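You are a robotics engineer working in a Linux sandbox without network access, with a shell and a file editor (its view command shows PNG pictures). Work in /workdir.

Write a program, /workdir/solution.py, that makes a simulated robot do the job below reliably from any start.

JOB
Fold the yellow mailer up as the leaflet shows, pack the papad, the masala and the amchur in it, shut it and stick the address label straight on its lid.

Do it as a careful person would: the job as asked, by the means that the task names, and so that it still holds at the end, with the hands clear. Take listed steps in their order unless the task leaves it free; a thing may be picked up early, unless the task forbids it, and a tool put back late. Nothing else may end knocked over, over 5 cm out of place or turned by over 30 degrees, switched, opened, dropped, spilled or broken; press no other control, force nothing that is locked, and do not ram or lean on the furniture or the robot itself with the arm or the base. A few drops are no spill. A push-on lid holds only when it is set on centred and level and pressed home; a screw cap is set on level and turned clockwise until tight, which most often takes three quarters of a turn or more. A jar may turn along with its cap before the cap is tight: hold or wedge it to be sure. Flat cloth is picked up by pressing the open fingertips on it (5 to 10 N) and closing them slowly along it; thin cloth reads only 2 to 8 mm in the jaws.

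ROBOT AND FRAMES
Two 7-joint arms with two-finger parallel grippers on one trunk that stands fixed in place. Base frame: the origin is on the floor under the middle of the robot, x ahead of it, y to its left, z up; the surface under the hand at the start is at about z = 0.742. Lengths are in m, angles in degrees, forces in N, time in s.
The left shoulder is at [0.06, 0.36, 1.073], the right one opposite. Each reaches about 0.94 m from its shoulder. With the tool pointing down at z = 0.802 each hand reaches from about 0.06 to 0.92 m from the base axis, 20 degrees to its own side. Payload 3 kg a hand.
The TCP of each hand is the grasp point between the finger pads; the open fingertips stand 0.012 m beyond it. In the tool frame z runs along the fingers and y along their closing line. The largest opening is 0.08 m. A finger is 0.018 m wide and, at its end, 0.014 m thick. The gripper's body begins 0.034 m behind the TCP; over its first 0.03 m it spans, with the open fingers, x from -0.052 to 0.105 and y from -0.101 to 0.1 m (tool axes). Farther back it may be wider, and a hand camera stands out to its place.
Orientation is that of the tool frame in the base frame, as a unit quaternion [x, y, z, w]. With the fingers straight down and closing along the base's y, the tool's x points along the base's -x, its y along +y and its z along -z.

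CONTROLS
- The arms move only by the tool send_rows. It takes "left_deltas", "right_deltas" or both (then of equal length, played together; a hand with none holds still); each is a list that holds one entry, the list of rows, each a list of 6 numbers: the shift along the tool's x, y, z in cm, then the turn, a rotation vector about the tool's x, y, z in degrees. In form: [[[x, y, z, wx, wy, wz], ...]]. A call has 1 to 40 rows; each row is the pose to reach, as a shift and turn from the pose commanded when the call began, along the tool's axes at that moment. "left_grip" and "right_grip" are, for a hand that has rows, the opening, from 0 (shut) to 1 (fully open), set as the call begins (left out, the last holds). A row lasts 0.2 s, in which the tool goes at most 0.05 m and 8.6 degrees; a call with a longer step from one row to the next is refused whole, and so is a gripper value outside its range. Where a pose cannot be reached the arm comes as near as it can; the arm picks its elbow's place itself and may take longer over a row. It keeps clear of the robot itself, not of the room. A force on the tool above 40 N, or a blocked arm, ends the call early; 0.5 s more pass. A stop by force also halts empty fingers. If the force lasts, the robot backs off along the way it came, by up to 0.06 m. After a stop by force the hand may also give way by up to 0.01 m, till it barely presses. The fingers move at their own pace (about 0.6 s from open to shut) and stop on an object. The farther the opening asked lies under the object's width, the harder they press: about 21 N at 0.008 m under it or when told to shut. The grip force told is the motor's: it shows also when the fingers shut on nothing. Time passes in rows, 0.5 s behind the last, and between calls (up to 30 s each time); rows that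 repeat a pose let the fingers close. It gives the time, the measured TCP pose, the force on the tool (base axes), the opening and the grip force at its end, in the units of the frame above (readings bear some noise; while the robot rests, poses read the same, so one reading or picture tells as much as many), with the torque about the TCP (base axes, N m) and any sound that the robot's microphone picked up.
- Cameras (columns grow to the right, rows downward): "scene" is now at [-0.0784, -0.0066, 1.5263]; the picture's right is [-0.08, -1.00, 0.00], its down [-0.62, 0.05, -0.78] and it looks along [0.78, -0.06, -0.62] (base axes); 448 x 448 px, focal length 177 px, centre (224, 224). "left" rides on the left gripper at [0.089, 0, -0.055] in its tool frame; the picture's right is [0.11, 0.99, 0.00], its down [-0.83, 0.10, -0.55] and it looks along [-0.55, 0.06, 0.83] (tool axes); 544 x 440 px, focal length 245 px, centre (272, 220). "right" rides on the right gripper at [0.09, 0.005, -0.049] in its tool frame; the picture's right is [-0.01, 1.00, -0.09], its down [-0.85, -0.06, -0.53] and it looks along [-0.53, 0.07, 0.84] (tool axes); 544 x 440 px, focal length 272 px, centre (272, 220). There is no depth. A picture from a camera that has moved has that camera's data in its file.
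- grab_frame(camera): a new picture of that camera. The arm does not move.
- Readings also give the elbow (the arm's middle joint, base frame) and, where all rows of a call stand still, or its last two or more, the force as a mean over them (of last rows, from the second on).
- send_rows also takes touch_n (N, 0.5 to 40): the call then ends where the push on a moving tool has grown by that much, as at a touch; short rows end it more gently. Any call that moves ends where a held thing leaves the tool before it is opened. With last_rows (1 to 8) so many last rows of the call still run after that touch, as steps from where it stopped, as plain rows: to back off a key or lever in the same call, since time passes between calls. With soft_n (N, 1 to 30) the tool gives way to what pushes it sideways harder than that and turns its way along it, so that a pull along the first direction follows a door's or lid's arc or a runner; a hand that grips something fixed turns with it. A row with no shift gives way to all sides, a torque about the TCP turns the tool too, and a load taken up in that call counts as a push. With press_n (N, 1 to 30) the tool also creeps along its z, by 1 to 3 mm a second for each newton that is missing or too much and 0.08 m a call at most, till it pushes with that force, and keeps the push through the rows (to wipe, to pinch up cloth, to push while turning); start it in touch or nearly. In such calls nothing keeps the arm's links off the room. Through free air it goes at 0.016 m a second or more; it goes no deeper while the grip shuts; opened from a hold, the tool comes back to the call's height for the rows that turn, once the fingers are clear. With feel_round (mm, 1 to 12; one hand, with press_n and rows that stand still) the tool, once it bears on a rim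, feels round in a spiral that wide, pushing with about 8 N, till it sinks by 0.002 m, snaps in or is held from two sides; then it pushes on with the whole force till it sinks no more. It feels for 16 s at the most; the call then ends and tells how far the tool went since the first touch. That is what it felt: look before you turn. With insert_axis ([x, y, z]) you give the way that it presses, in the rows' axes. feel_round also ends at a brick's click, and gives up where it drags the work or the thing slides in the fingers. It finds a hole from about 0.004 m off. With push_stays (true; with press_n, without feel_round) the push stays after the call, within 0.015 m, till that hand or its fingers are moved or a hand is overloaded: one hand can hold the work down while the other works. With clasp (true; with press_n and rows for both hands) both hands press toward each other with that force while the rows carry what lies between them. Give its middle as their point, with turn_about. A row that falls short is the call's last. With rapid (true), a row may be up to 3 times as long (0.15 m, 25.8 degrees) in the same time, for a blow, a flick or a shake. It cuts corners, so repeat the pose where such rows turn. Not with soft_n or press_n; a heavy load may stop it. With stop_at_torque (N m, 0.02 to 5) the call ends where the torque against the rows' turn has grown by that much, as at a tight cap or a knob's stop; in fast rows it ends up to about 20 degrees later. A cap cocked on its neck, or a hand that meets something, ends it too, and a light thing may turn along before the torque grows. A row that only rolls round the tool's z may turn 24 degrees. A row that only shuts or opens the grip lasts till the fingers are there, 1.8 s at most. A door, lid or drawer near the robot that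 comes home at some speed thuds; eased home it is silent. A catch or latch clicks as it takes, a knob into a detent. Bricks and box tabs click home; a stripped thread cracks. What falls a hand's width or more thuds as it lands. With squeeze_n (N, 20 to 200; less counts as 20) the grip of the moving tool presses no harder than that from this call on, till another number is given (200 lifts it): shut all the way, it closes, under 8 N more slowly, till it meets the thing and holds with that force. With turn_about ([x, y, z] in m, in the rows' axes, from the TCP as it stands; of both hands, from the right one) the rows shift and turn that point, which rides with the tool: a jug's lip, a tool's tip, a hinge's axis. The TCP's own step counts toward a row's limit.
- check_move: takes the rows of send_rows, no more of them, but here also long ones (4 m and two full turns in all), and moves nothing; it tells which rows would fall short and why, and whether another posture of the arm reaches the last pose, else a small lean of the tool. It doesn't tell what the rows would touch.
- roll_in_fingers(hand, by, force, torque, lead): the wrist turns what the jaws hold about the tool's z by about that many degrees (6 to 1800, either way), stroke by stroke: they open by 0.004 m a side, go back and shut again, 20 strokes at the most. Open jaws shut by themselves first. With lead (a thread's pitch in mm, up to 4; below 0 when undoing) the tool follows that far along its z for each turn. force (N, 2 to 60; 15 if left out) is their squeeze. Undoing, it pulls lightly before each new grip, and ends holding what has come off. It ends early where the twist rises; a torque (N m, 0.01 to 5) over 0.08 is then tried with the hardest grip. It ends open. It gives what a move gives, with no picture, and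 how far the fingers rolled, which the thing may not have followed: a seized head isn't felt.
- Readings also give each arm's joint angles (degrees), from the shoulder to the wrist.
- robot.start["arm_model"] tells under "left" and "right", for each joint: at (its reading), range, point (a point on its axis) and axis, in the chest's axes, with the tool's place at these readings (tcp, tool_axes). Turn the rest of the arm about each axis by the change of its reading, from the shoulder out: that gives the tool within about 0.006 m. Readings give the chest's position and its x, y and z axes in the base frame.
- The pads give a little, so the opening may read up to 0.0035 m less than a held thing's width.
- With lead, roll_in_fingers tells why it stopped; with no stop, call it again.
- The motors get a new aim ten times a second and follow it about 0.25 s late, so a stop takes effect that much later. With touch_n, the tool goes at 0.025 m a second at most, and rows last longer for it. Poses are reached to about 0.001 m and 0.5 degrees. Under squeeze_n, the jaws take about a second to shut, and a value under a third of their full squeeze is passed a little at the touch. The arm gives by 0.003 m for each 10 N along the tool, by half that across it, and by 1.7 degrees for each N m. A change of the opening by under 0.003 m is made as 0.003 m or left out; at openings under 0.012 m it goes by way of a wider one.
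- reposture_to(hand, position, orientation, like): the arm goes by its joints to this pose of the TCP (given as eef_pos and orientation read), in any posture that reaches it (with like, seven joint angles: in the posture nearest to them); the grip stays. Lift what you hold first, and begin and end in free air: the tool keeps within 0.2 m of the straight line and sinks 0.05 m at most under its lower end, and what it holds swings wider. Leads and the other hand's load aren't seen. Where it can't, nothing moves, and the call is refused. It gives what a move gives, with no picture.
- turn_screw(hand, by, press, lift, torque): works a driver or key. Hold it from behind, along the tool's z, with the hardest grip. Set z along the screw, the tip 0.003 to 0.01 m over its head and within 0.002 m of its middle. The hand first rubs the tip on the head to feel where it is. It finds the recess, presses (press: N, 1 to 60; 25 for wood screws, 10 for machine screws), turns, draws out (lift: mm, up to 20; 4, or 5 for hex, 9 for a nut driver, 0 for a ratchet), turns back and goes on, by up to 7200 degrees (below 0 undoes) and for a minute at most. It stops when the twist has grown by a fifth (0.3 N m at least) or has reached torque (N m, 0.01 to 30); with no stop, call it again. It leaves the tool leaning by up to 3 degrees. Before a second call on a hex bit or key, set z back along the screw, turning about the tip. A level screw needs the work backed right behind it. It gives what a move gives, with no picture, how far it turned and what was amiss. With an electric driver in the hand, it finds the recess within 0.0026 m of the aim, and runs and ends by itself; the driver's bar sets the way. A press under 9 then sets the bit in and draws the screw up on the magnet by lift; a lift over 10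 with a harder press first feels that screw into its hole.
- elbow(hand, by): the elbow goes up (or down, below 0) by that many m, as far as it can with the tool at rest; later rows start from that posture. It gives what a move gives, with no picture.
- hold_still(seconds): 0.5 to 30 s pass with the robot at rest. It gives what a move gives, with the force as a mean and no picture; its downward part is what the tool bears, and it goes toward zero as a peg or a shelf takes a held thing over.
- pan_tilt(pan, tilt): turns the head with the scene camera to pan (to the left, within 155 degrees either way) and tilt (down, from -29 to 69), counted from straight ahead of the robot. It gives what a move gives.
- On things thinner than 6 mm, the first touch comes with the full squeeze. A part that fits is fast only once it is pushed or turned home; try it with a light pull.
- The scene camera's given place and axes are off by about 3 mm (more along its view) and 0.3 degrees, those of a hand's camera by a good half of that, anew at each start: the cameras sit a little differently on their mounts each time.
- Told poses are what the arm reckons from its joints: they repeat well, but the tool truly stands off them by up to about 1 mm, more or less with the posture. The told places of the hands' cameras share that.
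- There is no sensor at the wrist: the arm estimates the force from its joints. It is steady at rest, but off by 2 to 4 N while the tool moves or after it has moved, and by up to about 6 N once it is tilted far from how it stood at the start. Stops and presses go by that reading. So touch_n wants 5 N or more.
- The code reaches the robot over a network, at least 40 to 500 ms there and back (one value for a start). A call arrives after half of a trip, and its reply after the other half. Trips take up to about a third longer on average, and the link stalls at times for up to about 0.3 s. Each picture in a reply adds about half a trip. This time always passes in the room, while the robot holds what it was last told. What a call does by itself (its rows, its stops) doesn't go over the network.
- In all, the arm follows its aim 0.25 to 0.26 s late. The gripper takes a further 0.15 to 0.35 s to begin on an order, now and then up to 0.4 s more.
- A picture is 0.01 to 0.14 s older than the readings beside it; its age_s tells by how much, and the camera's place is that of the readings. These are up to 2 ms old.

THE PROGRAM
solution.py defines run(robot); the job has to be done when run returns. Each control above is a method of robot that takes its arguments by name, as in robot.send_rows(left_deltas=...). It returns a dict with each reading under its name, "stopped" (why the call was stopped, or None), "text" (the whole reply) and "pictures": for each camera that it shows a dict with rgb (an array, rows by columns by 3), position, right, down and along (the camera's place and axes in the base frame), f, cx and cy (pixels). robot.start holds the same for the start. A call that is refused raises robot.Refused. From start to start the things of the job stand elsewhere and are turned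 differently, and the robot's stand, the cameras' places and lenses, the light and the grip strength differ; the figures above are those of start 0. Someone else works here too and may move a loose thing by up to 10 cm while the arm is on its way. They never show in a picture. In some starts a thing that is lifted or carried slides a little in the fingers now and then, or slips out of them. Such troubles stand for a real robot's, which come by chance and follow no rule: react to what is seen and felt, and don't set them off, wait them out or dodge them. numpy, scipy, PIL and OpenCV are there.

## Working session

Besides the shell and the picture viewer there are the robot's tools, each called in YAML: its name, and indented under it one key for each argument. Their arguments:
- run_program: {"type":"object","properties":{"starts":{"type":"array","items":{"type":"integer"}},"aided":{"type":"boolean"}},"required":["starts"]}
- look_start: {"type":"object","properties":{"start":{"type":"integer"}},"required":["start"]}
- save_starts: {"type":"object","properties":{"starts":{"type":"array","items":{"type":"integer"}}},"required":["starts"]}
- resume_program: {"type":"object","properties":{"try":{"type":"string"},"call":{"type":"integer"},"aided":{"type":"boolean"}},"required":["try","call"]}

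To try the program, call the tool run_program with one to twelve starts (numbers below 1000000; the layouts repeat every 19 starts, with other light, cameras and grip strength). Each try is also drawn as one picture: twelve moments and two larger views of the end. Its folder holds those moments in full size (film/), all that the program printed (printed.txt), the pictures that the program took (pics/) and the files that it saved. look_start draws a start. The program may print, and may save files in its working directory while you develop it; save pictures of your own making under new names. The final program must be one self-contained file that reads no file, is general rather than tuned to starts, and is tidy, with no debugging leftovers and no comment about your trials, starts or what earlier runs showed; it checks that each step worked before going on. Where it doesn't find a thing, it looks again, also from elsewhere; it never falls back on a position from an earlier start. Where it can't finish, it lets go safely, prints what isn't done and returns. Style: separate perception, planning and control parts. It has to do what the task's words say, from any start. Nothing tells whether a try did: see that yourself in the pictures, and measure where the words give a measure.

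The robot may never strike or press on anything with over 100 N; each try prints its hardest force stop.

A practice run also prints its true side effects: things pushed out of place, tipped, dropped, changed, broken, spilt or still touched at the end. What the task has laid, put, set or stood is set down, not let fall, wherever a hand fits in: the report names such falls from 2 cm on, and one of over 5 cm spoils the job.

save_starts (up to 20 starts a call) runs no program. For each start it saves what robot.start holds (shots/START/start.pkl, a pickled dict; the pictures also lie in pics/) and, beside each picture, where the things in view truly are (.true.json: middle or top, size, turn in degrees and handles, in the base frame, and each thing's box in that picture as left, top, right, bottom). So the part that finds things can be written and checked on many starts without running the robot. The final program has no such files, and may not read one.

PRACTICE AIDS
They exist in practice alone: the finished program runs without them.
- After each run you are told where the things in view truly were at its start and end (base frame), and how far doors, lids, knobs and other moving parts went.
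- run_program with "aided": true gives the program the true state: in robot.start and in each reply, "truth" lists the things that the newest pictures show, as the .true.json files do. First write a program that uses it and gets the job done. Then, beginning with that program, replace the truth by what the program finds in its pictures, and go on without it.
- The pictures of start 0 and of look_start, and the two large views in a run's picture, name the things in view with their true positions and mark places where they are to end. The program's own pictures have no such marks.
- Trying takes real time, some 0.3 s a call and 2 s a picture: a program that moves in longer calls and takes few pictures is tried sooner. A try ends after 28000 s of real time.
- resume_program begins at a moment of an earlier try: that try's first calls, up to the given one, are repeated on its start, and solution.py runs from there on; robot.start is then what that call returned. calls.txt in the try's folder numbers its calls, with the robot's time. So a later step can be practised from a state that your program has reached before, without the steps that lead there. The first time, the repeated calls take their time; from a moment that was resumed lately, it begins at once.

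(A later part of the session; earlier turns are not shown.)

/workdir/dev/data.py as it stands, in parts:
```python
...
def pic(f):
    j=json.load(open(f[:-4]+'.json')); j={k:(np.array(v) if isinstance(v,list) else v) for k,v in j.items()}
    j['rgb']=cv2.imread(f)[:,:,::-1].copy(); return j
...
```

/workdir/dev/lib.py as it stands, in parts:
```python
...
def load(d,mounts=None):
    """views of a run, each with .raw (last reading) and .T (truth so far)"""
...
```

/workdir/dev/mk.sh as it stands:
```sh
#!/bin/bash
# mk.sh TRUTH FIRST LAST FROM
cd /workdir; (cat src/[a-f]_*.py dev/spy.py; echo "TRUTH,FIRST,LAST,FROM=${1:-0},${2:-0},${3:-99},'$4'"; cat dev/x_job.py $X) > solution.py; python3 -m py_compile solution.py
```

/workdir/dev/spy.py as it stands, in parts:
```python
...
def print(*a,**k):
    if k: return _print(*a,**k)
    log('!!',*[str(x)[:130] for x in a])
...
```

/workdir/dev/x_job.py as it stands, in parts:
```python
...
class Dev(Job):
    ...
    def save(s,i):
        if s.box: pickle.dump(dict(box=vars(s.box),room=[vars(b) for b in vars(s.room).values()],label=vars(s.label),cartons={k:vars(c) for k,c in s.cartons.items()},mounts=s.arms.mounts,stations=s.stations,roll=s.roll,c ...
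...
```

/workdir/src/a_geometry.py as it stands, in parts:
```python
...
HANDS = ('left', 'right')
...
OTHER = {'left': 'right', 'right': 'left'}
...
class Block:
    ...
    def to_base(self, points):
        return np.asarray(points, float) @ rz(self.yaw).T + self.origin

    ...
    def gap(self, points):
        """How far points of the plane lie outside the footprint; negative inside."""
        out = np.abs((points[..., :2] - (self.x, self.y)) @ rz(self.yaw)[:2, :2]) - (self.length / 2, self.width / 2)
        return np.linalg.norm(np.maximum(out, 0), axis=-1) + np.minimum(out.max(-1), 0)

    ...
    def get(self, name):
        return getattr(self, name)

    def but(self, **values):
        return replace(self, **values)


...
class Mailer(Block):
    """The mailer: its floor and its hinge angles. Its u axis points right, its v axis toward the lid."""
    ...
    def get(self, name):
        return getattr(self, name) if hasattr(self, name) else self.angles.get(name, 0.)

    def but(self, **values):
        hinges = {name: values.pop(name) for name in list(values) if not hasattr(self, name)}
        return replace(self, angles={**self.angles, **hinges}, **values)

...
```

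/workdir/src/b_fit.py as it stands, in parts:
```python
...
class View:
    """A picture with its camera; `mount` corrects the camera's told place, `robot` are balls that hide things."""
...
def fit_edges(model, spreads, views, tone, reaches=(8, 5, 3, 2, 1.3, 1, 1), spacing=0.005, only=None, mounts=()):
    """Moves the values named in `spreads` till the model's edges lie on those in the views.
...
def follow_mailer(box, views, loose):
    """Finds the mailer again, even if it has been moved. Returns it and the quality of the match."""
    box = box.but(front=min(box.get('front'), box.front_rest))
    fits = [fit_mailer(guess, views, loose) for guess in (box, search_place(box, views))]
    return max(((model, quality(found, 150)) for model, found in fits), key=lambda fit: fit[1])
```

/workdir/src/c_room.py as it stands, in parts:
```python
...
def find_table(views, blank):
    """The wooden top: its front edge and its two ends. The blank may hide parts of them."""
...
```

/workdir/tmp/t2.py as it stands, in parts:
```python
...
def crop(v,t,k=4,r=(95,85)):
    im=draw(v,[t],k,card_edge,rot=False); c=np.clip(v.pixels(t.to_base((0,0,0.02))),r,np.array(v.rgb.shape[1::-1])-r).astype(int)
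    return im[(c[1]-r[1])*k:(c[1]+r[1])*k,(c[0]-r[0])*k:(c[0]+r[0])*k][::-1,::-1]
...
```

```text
truly, parts that move: yellow mailer right inner wall turns from 90 (shut) to 0 (open) degrees: -0 at the start, -0 to 126.6 on the way, 85.9 at the end; yellow mailer right wall top turns from 90 (shut) to 0 (open) degrees: -0 at the start, -0.2 to 95.1 on the way, 93.4 at the end; yellow mailer right outer wall turns from 90 (shut) to 0 (open) degrees: -0 at the start, -0.8 to 90.5 on the way, 89.6 at the end; yellow mailer right front ear turns from 90 (shut) to 0 (open) degrees: -0 at the start, -13.9 to 139.6 on the way, 89.5 at the end; yellow mailer right back ear turns from 90 (shut) to 0 (open) degrees: 0 at the start, -6.5 to 138.4 on the way, 89.5 at the end; yellow mailer tuck flap turns from 90 (shut) to 0 (open) degrees: -0 at the start, -0 to 128.1 on the way, 88.1 at the end; yellow mailer left lid wing turns from 90 (shut) to 0 (open) degrees: 0 at the start, -1.5 to 156.4 on the way, 92.8 at the end; yellow mailer right lid wing turns from 90 (shut) to 0 (open) degrees: 0 at the start, 0 to 157 on the way, 93 at the end
While trying to put the masala aside: the masala is no longer there
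The mailer is folded, packed, shut and labelled.

start 144: the program ran to its end; ended at 1190 s after 602 calls; force stops 2, the hardest at 40 N; side effects: none; picture: runs/098_start144/film.png
truly, at the start (base frame, m): yellow mailer middle [0.6, -0.261, 0.74], turned 27.0 degrees; papad middle [0.69, 0.031, 0.748], turned 87.0 degrees; yellow mailer inside top [0.599, -0.257, 0.741], turned 27.0 degrees; masala middle [0.817, 0.105, 0.749], turned -166.0 degrees; amchur middle [0.78, -0.087, 0.748], turned 135.0 degrees; address label middle [0.629, -0.625, 0.814], turned -101.0 degrees; yellow mailer left wall top middle [0.47, -0.327, 0.74], turned to -0.0 degrees (shut 90.0, open 0.0); yellow mailer left outer wall middle [0.497, -0.313, 0.74], turned to -0.0 degrees (shut 90.0, open 0.0); yellow mailer left inner wall middle [0.442, -0.341, 0.74], turned to -0.0 degrees (shut 90.0, open 0.0); yellow mailer left back ear middle [0.469, -0.238, 0.74], turned to 0.0 degrees (shut 90.0, open 0.0); yellow mailer left front ear middle [0.541, -0.38, 0.74], turned to -0.0 degrees (shut 90.0, open 0.0); yellow mailer left lid wing middle [0.442, -0.161, 0.74], turned to 0.0 degrees (shut 90.0, open 0.0); yellow mailer back wall middle [0.564, -0.188, 0.74], turned to -0.0 degrees (shut 90.0, open 0.0); yellow mailer front wall middle [0.637, -0.333, 0.74], turned to 0.0 degrees (shut 90.0, open 0.0); yellow mailer lid middle [0.528, -0.118, 0.74], turned to -0.0 degrees (shut 90.0, open 0.0); yellow mailer right back ear middle [0.66, -0.142, 0.74], turned to 0.0 degrees (shut 90.0, open 0.0)
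truly, at the end (base frame, m): address label middle [0.597, -0.096, 0.795], turned -82.0 degrees; yellow mailer right wall top middle [0.603, -0.158, 0.796], turned to 84.0 degrees (shut 90.0, open 0.0); yellow mailer left wall top middle [0.581, 0.009, 0.796], turned to 82.3 degrees (shut 90.0, open 0.0); yellow mailer right lid wing middle [0.603, -0.15, 0.773], turned to 90.4 degrees (shut 90.0, open 0.0); yellow mailer right outer wall middle [0.604, -0.162, 0.768], turned to 89.5 degrees (shut 90.0, open 0.0); yellow mailer left lid wing middle [0.583, 0.0, 0.773], turned to 91.3 degrees (shut 90.0, open 0.0); yellow mailer left outer wall middle [0.58, 0.012, 0.768], turned to 89.5 degrees (shut 90.0, open 0.0); yellow mailer right inner wall middle [0.603, -0.154, 0.769], turned to 95.2 degrees (shut 90.0, open 0.0); yellow mailer left inner wall middle [0.581, 0.005, 0.769], turned to 96.9 degrees (shut 90.0, open 0.0); yellow mailer lid middle [0.593, -0.075, 0.793], turned to 91.5 degrees (shut 90.0, open 0.0); yellow mailer front wall middle [0.539, -0.082, 0.767], turned to 89.4 degrees (shut 90.0, open 0.0); yellow mailer tuck flap middle [0.542, -0.082, 0.766], turned to 88.0 degrees (shut 90.0, open 0.0); yellow mailer back wall middle [0.644, -0.068, 0.768], turned to 91.1 degrees (shut 90.0, open 0.0); mailer leaflet middle [0.947, -0.304, 0.871], turned -98.0 degrees
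truly, parts that move: yellow mailer left wall top turns from 90 (shut) to 0 (open) degrees: -0 at the start, -0.1 to 82.6 on the way, 82.3 at the end; yellow mailer left outer wall turns from 90 (shut) to 0 (open) degrees: -0 at the start, -0 to 90.5 on the way, 89.5 at the end; yellow mailer left inner wall turns from 90 (shut) to 0 (open) degrees: -0 at the start, -0 to 130.8 on the way, 96.9 at the end; yellow mailer left back ear turns from 90 (shut) to 0 (open) degrees: 0 at the start, -7 to 135.3 on the way, 89.5 at the end; yellow mailer left front ear turns from 90 (shut) to 0 (open) degrees: -0 at the start, -12.8 to 138.7 on the way, 89.5 at the end; yellow mailer left lid wing turns from 90 (shut) to 0 (open) degrees: 0 at the start, -0.5 to 153.5 on the way, 91.3 at the end; yellow mailer back wall turns from 90 (shut) to 0 (open) degrees: -0 at the start, -0 to 91.4 on the way, 91.1 at the end; yellow mailer front wall turns from 90 (shut) to 0 (open) degrees: 0 at the start, 0 to 140.9 on the way, 89.4 at the end
While trying to fold up the front wall: stopped in row 2 (left hand): the force on the tool passed its limit at 40 N (the readings are from after the stop); the commanded pose is now the measured one
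The mailer is folded, packed, shut and labelled.
```

```bash
cd /workdir && cp -r src src_bak_098 && cp solution.py tmp/solution_098.py && python3 - <<'EOF'
import glob,os,json,numpy as np
from PIL import Image,ImageDraw
D={126:(-81,(.471,.054),(.499,-.134)),135:(-76,(.529,.049),(.576,-.136)),136:(-83,(.503,.139),(.522,-.037)),137:(-67,(.543,.193),(.617,.014)),
138:(-74,(.513,.087),(.564,-.102)),139:(-77,(.445,.034),(.487,-.151)),140:(-72,(.5,.054),(.552,-.103)),141:(-88,(.508,.188),(.515,.024)),
142:(-80,(.524,-.079),(.551,-.245)),143:(-82,(.477,.015),(.499,-.154)),144:(-82,(.58,.012),(.604,-.162))}
im=Image.new('RGB',(400*4,180*3))
for i,(k,(a,l,r)) in enumerate(D.items()):
    v=np.subtract(r,l); print(k, round(a-np.degrees(np.arctan2(v[1],v[0])),1), end=' | ')
    d=f'/workdir/runs/098_start{k}/pics/'
    L=[f for f in sorted(glob.glob(d+'*_left.png'))[:-11] if json.load(open(f[:-4]+'.json'))['position'][2]>1.0][-1]
    R=sorted(glob.glob(d+'*_right.png'))[-1]
    im.paste(Image.open(L).convert('RGB').crop((150,150,350,330)),(400*(i%4),180*(i//4)))
    im.paste(Image.open(R).convert('RGB').crop((210,150,410,330)),(400*(i%4)+200,180*(i//4)))
    ImageDraw.Draw(im).text((400*(i%4)+3,180*(i//4)+3),str(k),fill=(0,255,0))
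im.save('/workdir/tmp/b.png')
EOF
echo; grep -n "def pry" -A9 src/f_job.py | cut -d- -f2-; sed -n '/def roll_side/,/def pack(/p' src/f_job.py; ls runs/098_start131/pics | grep right.png | tail -14 | tr '\n' ' '
```

```text
126 0.5 | 135 -0.3 | 136 0.8 | 137 0.5 | 138 0.9 | 139 0.2 | 140 -0.3 | 141 -0.4 | 142 0.8 | 143 0.6 | 144 0.1 | 
322:    def pry(self, hand, pose_at, radius, bite, top):
        """Lifts a flat panel by friction on its edge, so far that it stays a little off the table."""
        z = self.feel_table(hand, pose_at(0, radius + 0.007))
        radius -= self.feel_edge(hand, lambda distance: pose_at(0, radius - distance, z))
        scale = 0.055 / radius
        self.go(hand, [pose_at(angle, radius - bite, z)
                       for angle in (2 * scale, 6 * scale, *np.arange(12 * scale, top, 7 * scale), top)])
        self.go(hand, [pose_at(angle, radius - bite * angle / top, z) for angle in (top - 8, top - 16, top - 24)]
                + [pose_at(top - 24, radius + 0.02, z)])

    def roll_side(self, hand):
        """Raises a side wall and rolls it over the ears, till its tab clicks into the floor."""
        s, holder = SIGN[hand], OTHER[hand]
        self.hold_wall(holder, self.ready(left=0. if hand == 'left' else ELBOW_OUT).length / 2 - 0.028)
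        box, self.arms.clicked = self.track(), False
        hinge = box.length / 2
        if box.get(hand + '_rim') + box.get(hand + '_inner') > 82:
            strokes = [righting_way(box, hand), side_strokes(box, hand, hinge)[-1]]
        else:
            z = self.feel_table(hand, side_pose(box, hand, hinge, bite=-0.007), side_opening(box))
            with contextlib.suppress(Failed):       # once it has been lifted, the edge stands off the table
                hinge -= self.feel_edge(hand, lambda bite: raised(side_pose(box, hand, hinge, bite=bite), z))
            strokes = side_strokes(box, hand, hinge)
            strokes[0] = [raised(pose, z) for pose in strokes[0]]
        for stroke in strokes:
            self.go(hand, stroke, side_opening(box))
        self.go(hand, at(box, (s * (hinge - 0.0115), SIDE_V, box.height - 0.032)), 0.028, step=0.002, hold=2)
        if box.get(holder + '_outer') < 45:
            self.nudge(holder, v=0.005, step=0.002)
        else:
            self.leave_wall(holder)
        self.lock(hand, s * (hinge - RIM / 2))
        if not self.arms.clicked:
            self.go(hand, sum(side_strokes(box, hand, hinge)[2:], [])[::-1], side_opening(box))
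            raise Failed(f'the {hand} wall does not click home')
        u = box.to_local(self.arms.pose(hand)[:3])[0] - s * 0.005
        self.go(hand, lock_pose(box, hand, u, 0.006), 0.036)
        self.go(hand, lock_pose(box, hand, u, 0.075))
        self.leave_wall(holder)
        self.go(hand, standby_pose(box, hand), JAWS)

    def push(self, hand, pose, opening=None, **options):
        """Presses toward a pose as far as the force limit allows, unless the tab has clicked. Returns the force."""
        with contextlib.suppress(Failed):
            if not self.arms.clicked:
                self.go(hand, pose, opening, **options)
            return np.linalg.norm(self.arms.force(hand))
        return FORCE_LIMIT

    def lock(self, hand, u):
        """Pinches the double wall, then presses its rim down with the palm while the fingers loosely guide it.

        Friction lets the tab go only a little way each time, so both are repeated till it clicks.
        """
        box, arms, depth = self.box, self.arms, 0.0065
        for opening in (0.0132, 0.0136, 0.013, 0.014, 0.0132, 0.0146, 0.0128, 0.0138, 0.0134, 0.015):
            self.push(hand, lock_pose(box, hand, u, 0.013), 0, step=0.002, hold=6)
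            u, pinched = box.to_local(arms.pose(hand)[:3])[0], arms.opening(hand)
            if arms.clicked or pinched < 0.0055:
                return
            self.push(hand, lock_pose(box, hand, u, 0.013), max(opening, pinched + 0.0035), hold=4)
            for lean in (10, 12, 10, 12, 13, 14):
                self.push(hand, lock_pose(box, hand, u, 0.005, lean), step=0.003, swing=2)
                if pinched >= 0.0115:
                    break
                force = self.push(hand, lock_pose(box, hand, u, -depth, lean), step=0.0015, hold=3)
                depth = min(depth + np.clip((31 - force) / STIFFNESS, -0.002, 0.002), 0.014)
                if arms.squeeze(hand) > 12:
                    break
            self.push(hand, arms.aim[hand], arms.opening(hand) + 0.005, hold=1)
            self.push(hand, lock_pose(box, hand, u, 0.013), step=0.004, swing=3)

    # ---- Packing and shutting

    def pack(self, name):
263_right.png 277_right.png 282_right.png 291_right.png 320_right.png 325_right.png 335_right.png 356_right.png 360_right.png 370_right.png 391_right.png 396_right.png 406_right.png 429_right.png 
```

View /workdir/tmp/b.png

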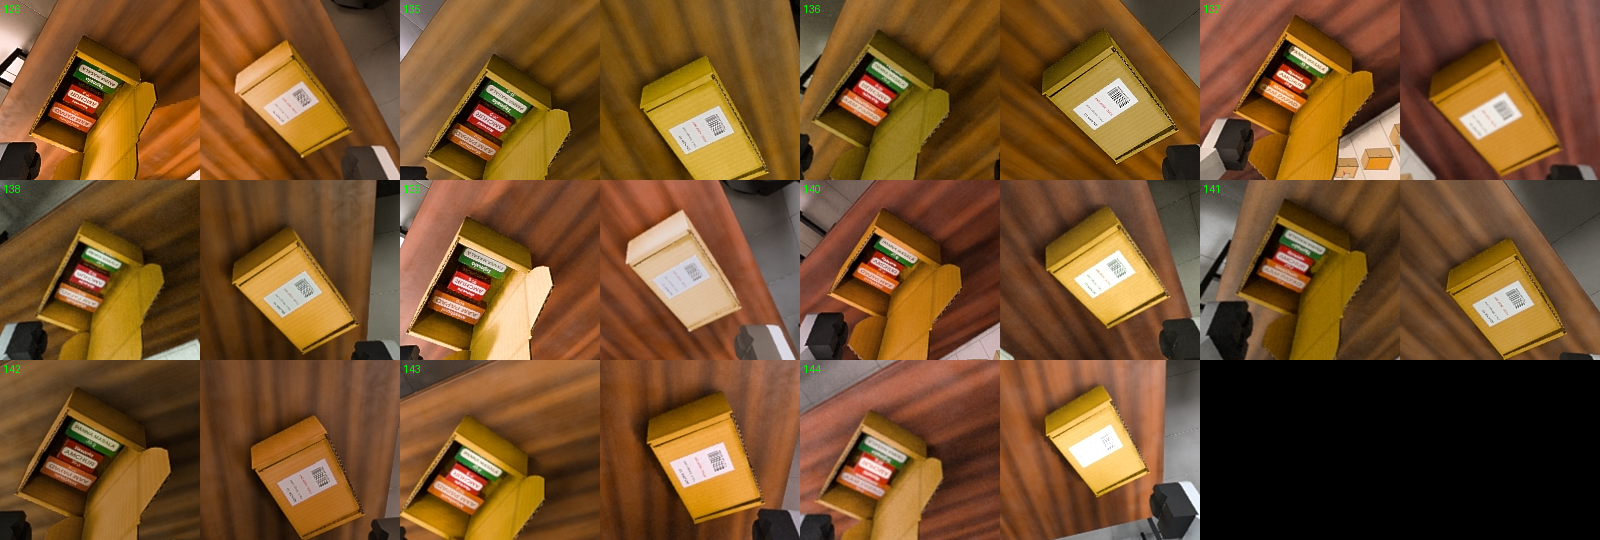

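```bash
cd /workdir && sed -n '/^def side_opening/,/^def lock_pose/p' src/d_1folds.py; grep -n "^SIDE_\|^RIM\|^TAB" src/*.py; sed -n '/^def find_side/,/^def /p' src/b_fit.py | head -24; rm -f tmp/a.png; python3 - <<'EOF'
from PIL import Image,ImageDraw
im=Image.new('RGB',(400*4,300))
for i,n in enumerate((335,370,406,429)):
    p=Image.open(f'/workdir/runs/098_start131/pics/{n}_right.png').convert('RGB').crop((72,90,472,390)); ImageDraw.Draw(p).text((4,4),str(n),fill=(0,255,0)); im.paste(p,(400*i,0))
im.save('/workdir/tmp/a.png')
EOF
sed -n '305,400p' runs/098_start131/calls.txt | awk '{printf "%s:%s:%s ", $1,$2,substr($4,1,1)}'; echo; grep -c "click home" runs/09[0678]_*/printed.txt runs/079_*/printed.txt | grep -v ":0"
```

```text
def side_opening(box):
    """The jaws while a side wall is rolled: the outer finger has to come down outside the wall."""
    return max(0.044, box.height - 0.013)


def side_pose(box, hand, hinge, outer=0, curl=0, overlap=0., bite=0., lean=-1):
    """The inner finger at the free edge of a side panel whose outer wall stands at `outer`, its inner wall at
    `curl` to that. The finger first pushes with its back, then with its end, and at last pulls with its pad."""
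    s, slope, radius, pad = SIGN[hand], outer + curl, box.height - 0.002, side_opening(box) / 2
    c, sine = cs(slope)
    if slope <= 90 - lean:
        offset = (0, s * (pad + FINGER), -overlap)
    elif slope <= 180 - lean:
        radius, offset = radius - overlap, (0, s * (pad + FINGER), 0)
    else:
        radius, offset = radius - overlap - FINGER, (0, s * pad, 0)
    u, z = (np.array([hinge - bite, CARD / 2]) + box.height * np.array(cs(outer)) + RIM * np.array(cs(outer + curl / 2))
            + CARD / 2 * np.array([sine, -c]) + radius * np.array([c, sine]))
    return at(box, (s * u, SIDE_V, z), 0, (s * lean, 0), offset)


def side_strokes(box, hand, hinge):
    """Raises the inner panel, then the outer wall under it, and rolls the inner panel over into the box."""
    strokes = [
        [(0, 0, 0, .003, -1), (0, 2, 0, .003, -1), (0, 6, 0, .003, -1), (0, 25, .001, .003, -1),
         (0, 40, .002, .0025, -1), (0, 56, .004, .0015, 14), (0, 78, .013, 0, 16)],
        [(45, 76, .013, 0, 14)], [(90, 76, .013, 0, 8)], [(90, 90, .011, 0, 0)], [(90, 115, .007, 0, 0)],
        [(90, 140, -.002, 0, 0)]]
    strokes = [before[-1:] + stroke for before, stroke in zip([[]] + strokes, strokes)]
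    return [[side_pose(box, hand, hinge, *values) for values in between(stroke, (1 / 6, 1 / 9))] for stroke in strokes]


def corner_pose(box, hand, outer, gap=0.):
    """The outer finger against the top of a side wall that stands half open, the inner finger above its inner panel."""
    (c, sine), s = cs(outer), SIGN[hand]
    return at(box, (s * (box.length / 2 + box.height * c + CARD / 2 + gap), SIDE_V, box.height * sine), 0,
              (s * min(30, 104 - outer), 0), (0, -s * side_opening(box) / 2, -0.007))


def righting_way(box, hand):
    """Pushes a side wall upright again that has been rolled over but has sprung back."""
    rest = box.get(hand + '_outer')
    first = corner_pose(box, hand, rest, 0.008)
    return [raised(first, 0.07), first] + [corner_pose(box, hand, outer) for outer in np.linspace(rest + 5, 87, 6)]


def lock_pose(box, hand, u, z, lean=0):
src/a_geometry.py:32:RIM = 0.0066                        # width of the strip on top of a double wall
src/d_1folds.py:8:SIDE_V = -0.022                         # where along a side wall the fingers work, clear of the lid
def find_side(box, views, side):
    """The mailer as it is given, or with a side panel unrolled as far as shows best."""
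    hinges, models = box.carried_by(side + '_outer'), [box]
    for outer, curl in ((0, 0), (0, 25), (0, 50), (25, 55), (50, 55), (50, 75), (50, 95), (50, 115)):
        guess = box.but(**dict(zip(hinges, (outer, curl / 3, 2 * curl / 3))))
        models.append(fit_edges(guess, dict.fromkeys(hinges[::2], 7), views, card_edge, (8, 5, 3, 2, 1), only=hinges)[0])
    return max(models, key=lambda model: panel_quality(model, views, hinges[0]))


def lid_is_shut(box, views):
305:649.3:g 306:653.9:s 307:655.4:s 308:658.5:s 309:660.7:s 310:663.0:s 311:664.1:s 312:665.3:s 313:666.6:s 314:668.1:s 315:670.7:s 316:673.6:s 317:677.5:s 318:679.3:s 319:681.8:s 320:684.3:s 321:686.0:s 322:686.8:s 323:687.0:g 324:687.3:g 325:687.5:g 326:693.0:s 327:693.2:g 328:693.5:g 329:693.7:g 330:697.6:s 331:698.6:s 332:699.7:s 333:700.8:s 334:701.8:s 335:703.1:s 336:704.1:s 337:704.3:g 338:704.6:g 339:704.8:g 340:709.5:s 341:710.9:s 342:714.0:s 343:716.3:s 344:718.5:s 345:719.6:s 346:720.9:s 347:722.1:s 348:723.6:s 349:726.5:s 350:729.4:s 351:733.3:s 352:735.2:s 353:737.6:s 354:740.0:s 355:741.7:s 356:742.6:s 357:742.8:g 358:743.0:g 359:743.3:g 360:747.6:r 361:749.9:s 362:750.0:g 363:750.3:g 364:750.5:g 365:754.8:s 366:755.9:s 367:757.0:s 368:758.1:s 369:759.1:s 370:760.2:s 371:761.2:s 372:761.4:g 373:761.7:g 374:761.9:g 375:766.5:s 376:768.0:s 377:768.9:s 378:769.7:s 379:772.8:s 380:775.1:s 381:777.5:s 382:778.6:s 383:779.8:s 384:781.1:s 385:782.6:s 386:786.0:s 387:788.9:s 388:792.7:s 389:794.6:s 390:797.1:s 391:799.4:s 392:801.0:s 393:801.9:s 394:802.1:g 395:802.3:g 396:802.6:g 397:806.4:s 398:807.2:s 399:808.1:s 400:809.0:s 
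runs/090_start80/printed.txt:1
runs/090_start82/printed.txt:1
runs/098_start131/printed.txt:3
runs/079_start57/printed.txt:1
```

View /workdir/tmp/a.png

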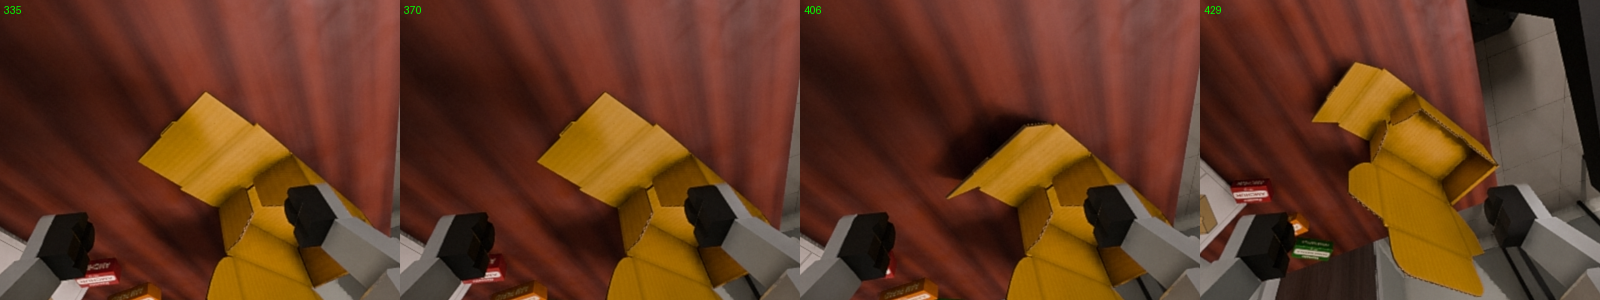

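```bash
cd /workdir && cat > tmp/w131.py <<'EOF'
exec(open('/workdir/dev/lib.py').read())
USUAL_BLANK = Mailer(0, 0, 0.742, 0, 0.178, 0.107, 0.058)
BLANK_SPREADS = dict(x=0.03, y=0.03, yaw=8, length=0.015, width=0.006, height=0.005)
CAM=('left','right','scene'); cam=lambda f:f[:-4].split('_')[-1]
d='/workdir/runs/098_start131/pics/'
al=sorted(f for f in glob.glob(d+'*.png') if '/000_' not in f)
M={c:np.zeros(6) for c in CAM}
V=[View(cam(f),pic(f),M[cam(f)]) for f in al[1:10]]
box=USUAL_BLANK.but(x=.421,y=-.297,yaw=-85,z=0.7465)
box,_=fit_edges(box,BLANK_SPREADS,V[:2],blank_edge); box,_=fit_edges(box,BLANK_SPREADS,V,blank_edge,mounts=CAM)
table=find_table(V[:2],box); print(box.length,box.width,box.height)
b=box.but(x=.457,y=.004,yaw=-74,front=88,back=88,lid=3,right_front_ear=81,right_back_ear=80,right_outer=6,right_rim=7,right_inner=34,**{f'left_{p}':90 for p in ('outer','rim','inner','front_ear','back_ear')})
for n in (429,406,396,391,370,360,356,335,325,320):
    if n==370: b=b.but(right_outer=0,right_rim=0,right_inner=0)
    W=[View(c,pic(d+f'{n+i-1}_{c}.png'),M[c]) for i,c in enumerate(CAM)]
    b,fit=follow_mailer(b,W,{})
    print(n,np.round([b.x,b.y,b.yaw],4),round(fit,2),{k:round(b.get(k)) for k in ('front','right_outer','right_rim','right_inner')},'corner gaps',np.round(table.gap(b.to_base([(s*b.length/2,-b.width/2,0) for s in (-1,1)])),3))
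EOF
OMP_NUM_THREADS=1 python3 tmp/w131.py; grep -n "def wall_hold" -A8 src/d_1folds.py | cut -d- -f2-; cat dev/calls.py | head -30; ls -d runs/09[1-4]_* | tr '\n' ' '
```

```text
0.18311171798845347 0.11073914843913904 0.05774952244295381
66:def wall_hold(box, hand, u, back=10, aside=16, twist=30):
    """One finger on the top edge of the front wall, the hand leaning out of the way."""
    s, v = SIGN[hand], -box.width / 2 - min(box.height * cs(box.front_rest)[0] + 0.002, 0.007)
    return at(box, (s * u, v, box.height), s * twist, (s * aside, -back), (0, s * JAWS / 2, 0))


def pry_pose(box, hinge, out, twist, opening, angle, radius, z=0.):
    """The back of a finger against a panel's free edge, `radius` from its hinge."""
    (c, s), out = cs(angle), np.array(out, float)
"""calls.py run first last [hands]"""
import sys,json,glob,pickle
exec(open('/workdir/src/a_geometry.py').read())
d=glob.glob('/workdir/runs/'+sys.argv[1].replace('_','_start'))[0]; a,b=int(sys.argv[2]),int(sys.argv[3]); hs=sys.argv[4] if len(sys.argv)>4 else 'lr'
box=Mailer(**pickle.load(open(max(glob.glob(d+'/state*.pkl'),key=lambda f:int(f.split('state')[-1][:-4])),'rb'))['box']); T={}; last={}
tr=[]
try:
    f=open(d+'/tracks.pkl','rb')
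    while 1: tr.append(pickle.load(f))
except Exception: pass
print(f'L/2 {box.length*500:.1f} W/2 {box.width*500:.1f} H {box.height*1000:.1f}')
for l in open(d+'/raw.jsonl'):
    r=json.loads(l); F={t['name'].replace('yellow mailer ',''):t for t in r.get('truth',[])}; T.update(F)
    if not a<=r['n']<=b or 'left_eef_pos' not in r or r['call']=='grab_frame': continue
    old=[t for t in tr if t[1]<r['n']]
    if old: box=Mailer(**old[-1][4])
    o=f"{r['n']} {r['where'][0]}"
    for h in HANDS:
        if h[0] in hs:
            p=pose_of(np.array(r[h+'_eef_pos']),Rotation.from_quat(r[h+'_orientation']).as_matrix(),0)
            o+=f' {h[0]}:'+','.join(f'{x*1000:.1f}' for x in box.to_local(tip_of(p)))+' F'+','.join(f'{x:.0f}' for x in r[h+'_force']@rz(box.yaw))+f" w{r[h+'_gripper_width']*1000:.1f}/{r[h+'_finger_force']:.0f}"
            if 'j' in hs: o+=' j'+','.join(f'{x:.0f}' for x in r[h+'_joint angles'])
    if 'yellow mailer' in F:
        m=F['yellow mailer']; e=box.to_local(m['centre'])*1000
        if np.abs(e[:2]).max()>1.5 or m['tilt']: o+=f" M{e[0]:.0f},{e[1]:.0f} t{m['tilt']}"
    for k,t in sorted(F.items()):
        if 'now' in t and abs(t['now']-last.get(k,0))>1.5: o+=' '+''.join(w[0] for w in k.replace(' wall','').split())+f"={t['now']:.0f}"; last[k]=t['now']
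    print(o+(' STOP' if r['stopped'] else '')+(' CLICK' if 'heard' in r else ''))
runs/091_start80 runs/091_start82 runs/092_start100 runs/092_start101 runs/092_start87 runs/092_start91 runs/092_start92 runs/092_start93 runs/092_start94 runs/092_start95 runs/092_start96 runs/092_start97 runs/092_start98 runs/092_start99 runs/093_start1011 runs/093_start1043 runs/093_start74 runs/093_start82 runs/093_start87 runs/093_start89 runs/093_start93 runs/094_start74 runs/094_start93 Traceback (most recent call last):
  File "/workdir/tmp/w131.py", line 15, in <module>
    W=[View(c,pic(d+f'{n+i-1}_{c}.png'),M[c]) for i,c in enumerate(CAM)]
              ~~~^^^^^^^^^^^^^^^^^^^^^^
  File "/workdir/dev/data.py", line 10, in pic
    j=json.load(open(f[:-4]+'.json')); j={k:(np.array(v) if isinstance(v,list) else v) for k,v in j.items()}
                ~~~~^^^^^^^^^^^^^^^^
FileNotFoundError: [Errno 2] No such file or directory: '/workdir/runs/098_start131/pics/428_left.json'
```

```bash
cd /workdir && sed -i "s|    W=\[View(c,pic(d+f'{n+i-1}.*|    i=al.index(d+f'{n}_right.png'); W=[View(cam(f),pic(f),M[cam(f)]) for f in al[i-1:i+2]]|" tmp/w131.py && OMP_NUM_THREADS=1 python3 tmp/w131.py; cat > tmp/hs.py <<'EOF'
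# how much does the box shift while the right wall is first lifted, and what does the holder bear?
import sys,json,glob,pickle
exec(open('/workdir/src/a_geometry.py').read())
for d in sorted(glob.glob('/workdir/runs/'+sys.argv[1]+'_start*')):
    try: R=[json.loads(l) for l in open(d+'/raw.jsonl')]
    except Exception: continue
    R=[r for r in R if 'left_eef_pos' in r and r['call']!='grab_frame']
    for i,r in enumerate(R):
        if r['where'][0].startswith('feel_table') and any('roll_side' in w for w in r['where']):
            h=min(HANDS,key=lambda h:r[h+'_eef_pos'][2]); o=OTHER[h]
            if h!='right': continue
            j=i+1
            while j<len(R) and R[j]['where'][0].startswith('feel_edge'): j+=1
            if j+1>=len(R): continue
            f=lambda r,h:','.join(f'{x:.0f}' for x in r[h+'_force'])
            print(d.split('runs/')[1],r['n'],'steps',j-i-1,'hold',*[f(x,o) for x in (R[i],R[j-1],R[j],R[j+1])],'| hand',*[f(x,h) for x in (R[i],R[j-1],R[j],R[j+1])])
EOF
python3 tmp/hs.py '09[1-4]' | head -30
```

```text
0.18311171798845347 0.11073914843913904 0.05774952244295381
429 [ 4.56900e-01  3.50000e-03 -7.37295e+01] 0.69 {'front': 93, 'right_outer': 6, 'right_rim': 7, 'right_inner': 34} corner gaps [-0.016 -0.107]
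406 [ 4.62900e-01 -3.30000e-03 -7.66343e+01] 0.49 {'front': 88, 'right_outer': 6, 'right_rim': 7, 'right_inner': 34} corner gaps [-0.026 -0.109]
396 [ 4.62700e-01 -3.60000e-03 -7.66725e+01] 0.6 {'front': 91, 'right_outer': 6, 'right_rim': 7, 'right_inner': 34} corner gaps [-0.026 -0.109]
391 [ 4.61800e-01 -3.30000e-03 -7.66736e+01] 0.63 {'front': 94, 'right_outer': 6, 'right_rim': 7, 'right_inner': 34} corner gaps [-0.025 -0.108]
370 [ 4.67400e-01 -1.04000e-02 -7.80551e+01] 0.61 {'front': 92, 'right_outer': 0, 'right_rim': 0, 'right_inner': 0} corner gaps [-0.034 -0.112]
360 [ 4.66500e-01 -1.00000e-02 -7.79974e+01] 0.64 {'front': 91, 'right_outer': 0, 'right_rim': 0, 'right_inner': 0} corner gaps [-0.033 -0.112]
356 [ 4.66000e-01 -1.00000e-02 -7.79101e+01] 0.7 {'front': 94, 'right_outer': 0, 'right_rim': 0, 'right_inner': 0} corner gaps [-0.032 -0.111]
335 [ 4.73700e-01 -1.98000e-02 -8.10956e+01] 0.61 {'front': 91, 'right_outer': 0, 'right_rim': 0, 'right_inner': 0} corner gaps [-0.045 -0.115]
325 [ 4.7320e-01 -1.9200e-02 -8.1091e+01] 0.64 {'front': 90, 'right_outer': 0, 'right_rim': 0, 'right_inner': 0} corner gaps [-0.045 -0.115]
320 [ 4.72800e-01 -1.94000e-02 -8.09596e+01] 0.71 {'front': 93, 'right_outer': 0, 'right_rim': 0, 'right_inner': 0} corner gaps [-0.044 -0.114]
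092_start100 303 steps 2 hold -4,4,18 -4,4,18 -4,1,18 -4,1,18 | hand -3,-1,6 0,-6,2 -1,-3,2 -0,-1,1
092_start101 287 steps 1 hold -2,2,21 -2,3,22 -1,2,21 -1,2,21 | hand 0,-3,12 3,-5,4 2,-3,5 1,-1,4
092_start92 289 steps 2 hold -3,4,21 -3,4,21 -3,2,22 -3,1,22 | hand -2,-1,9 -0,-10,1 0,-3,2 0,-3,1
092_start94 302 steps 1 hold -2,3,20 -2,4,21 -2,2,19 -3,3,21 | hand -1,-2,9 3,-5,0 1,-2,2 0,-2,1
092_start95 311 steps 1 hold -2,3,20 -2,4,20 -2,3,19 -2,3,20 | hand -0,1,5 0,-2,-0 2,-4,1 0,-2,2
092_start96 292 steps 2 hold 0,2,16 -0,2,16 -1,3,17 -2,2,16 | hand -2,-3,12 3,-7,1 0,-3,2 1,-4,1
092_start97 287 steps 2 hold -2,0,16 -2,1,16 -3,1,16 -3,1,16 | hand -3,-1,11 0,-6,2 -0,-2,3 1,-2,2
092_start98 266 steps 2 hold 1,2,17 1,3,18 1,2,18 -1,3,18 | hand -1,-4,12 0,-8,2 -0,-4,1 -1,-4,-0
092_start99 324 steps 2 hold -4,-0,17 -5,0,18 -4,0,18 -4,-2,15 | hand -3,-2,9 1,-6,1 -2,-4,0 0,-2,-2
```

```bash
cd /workdir && dev/mk.sh 0 0 99 && python3 -c "
import importlib.util as u
s=u.spec_from_file_location('s','solution.py'); m=u.module_from_spec(s); import sys; sys.modules['s']=m; s.loader.exec_module(m); print(m.CARTON_TRIES, m.run)"
```

```text
8 <function run at 0x7fe86d979a80>
```

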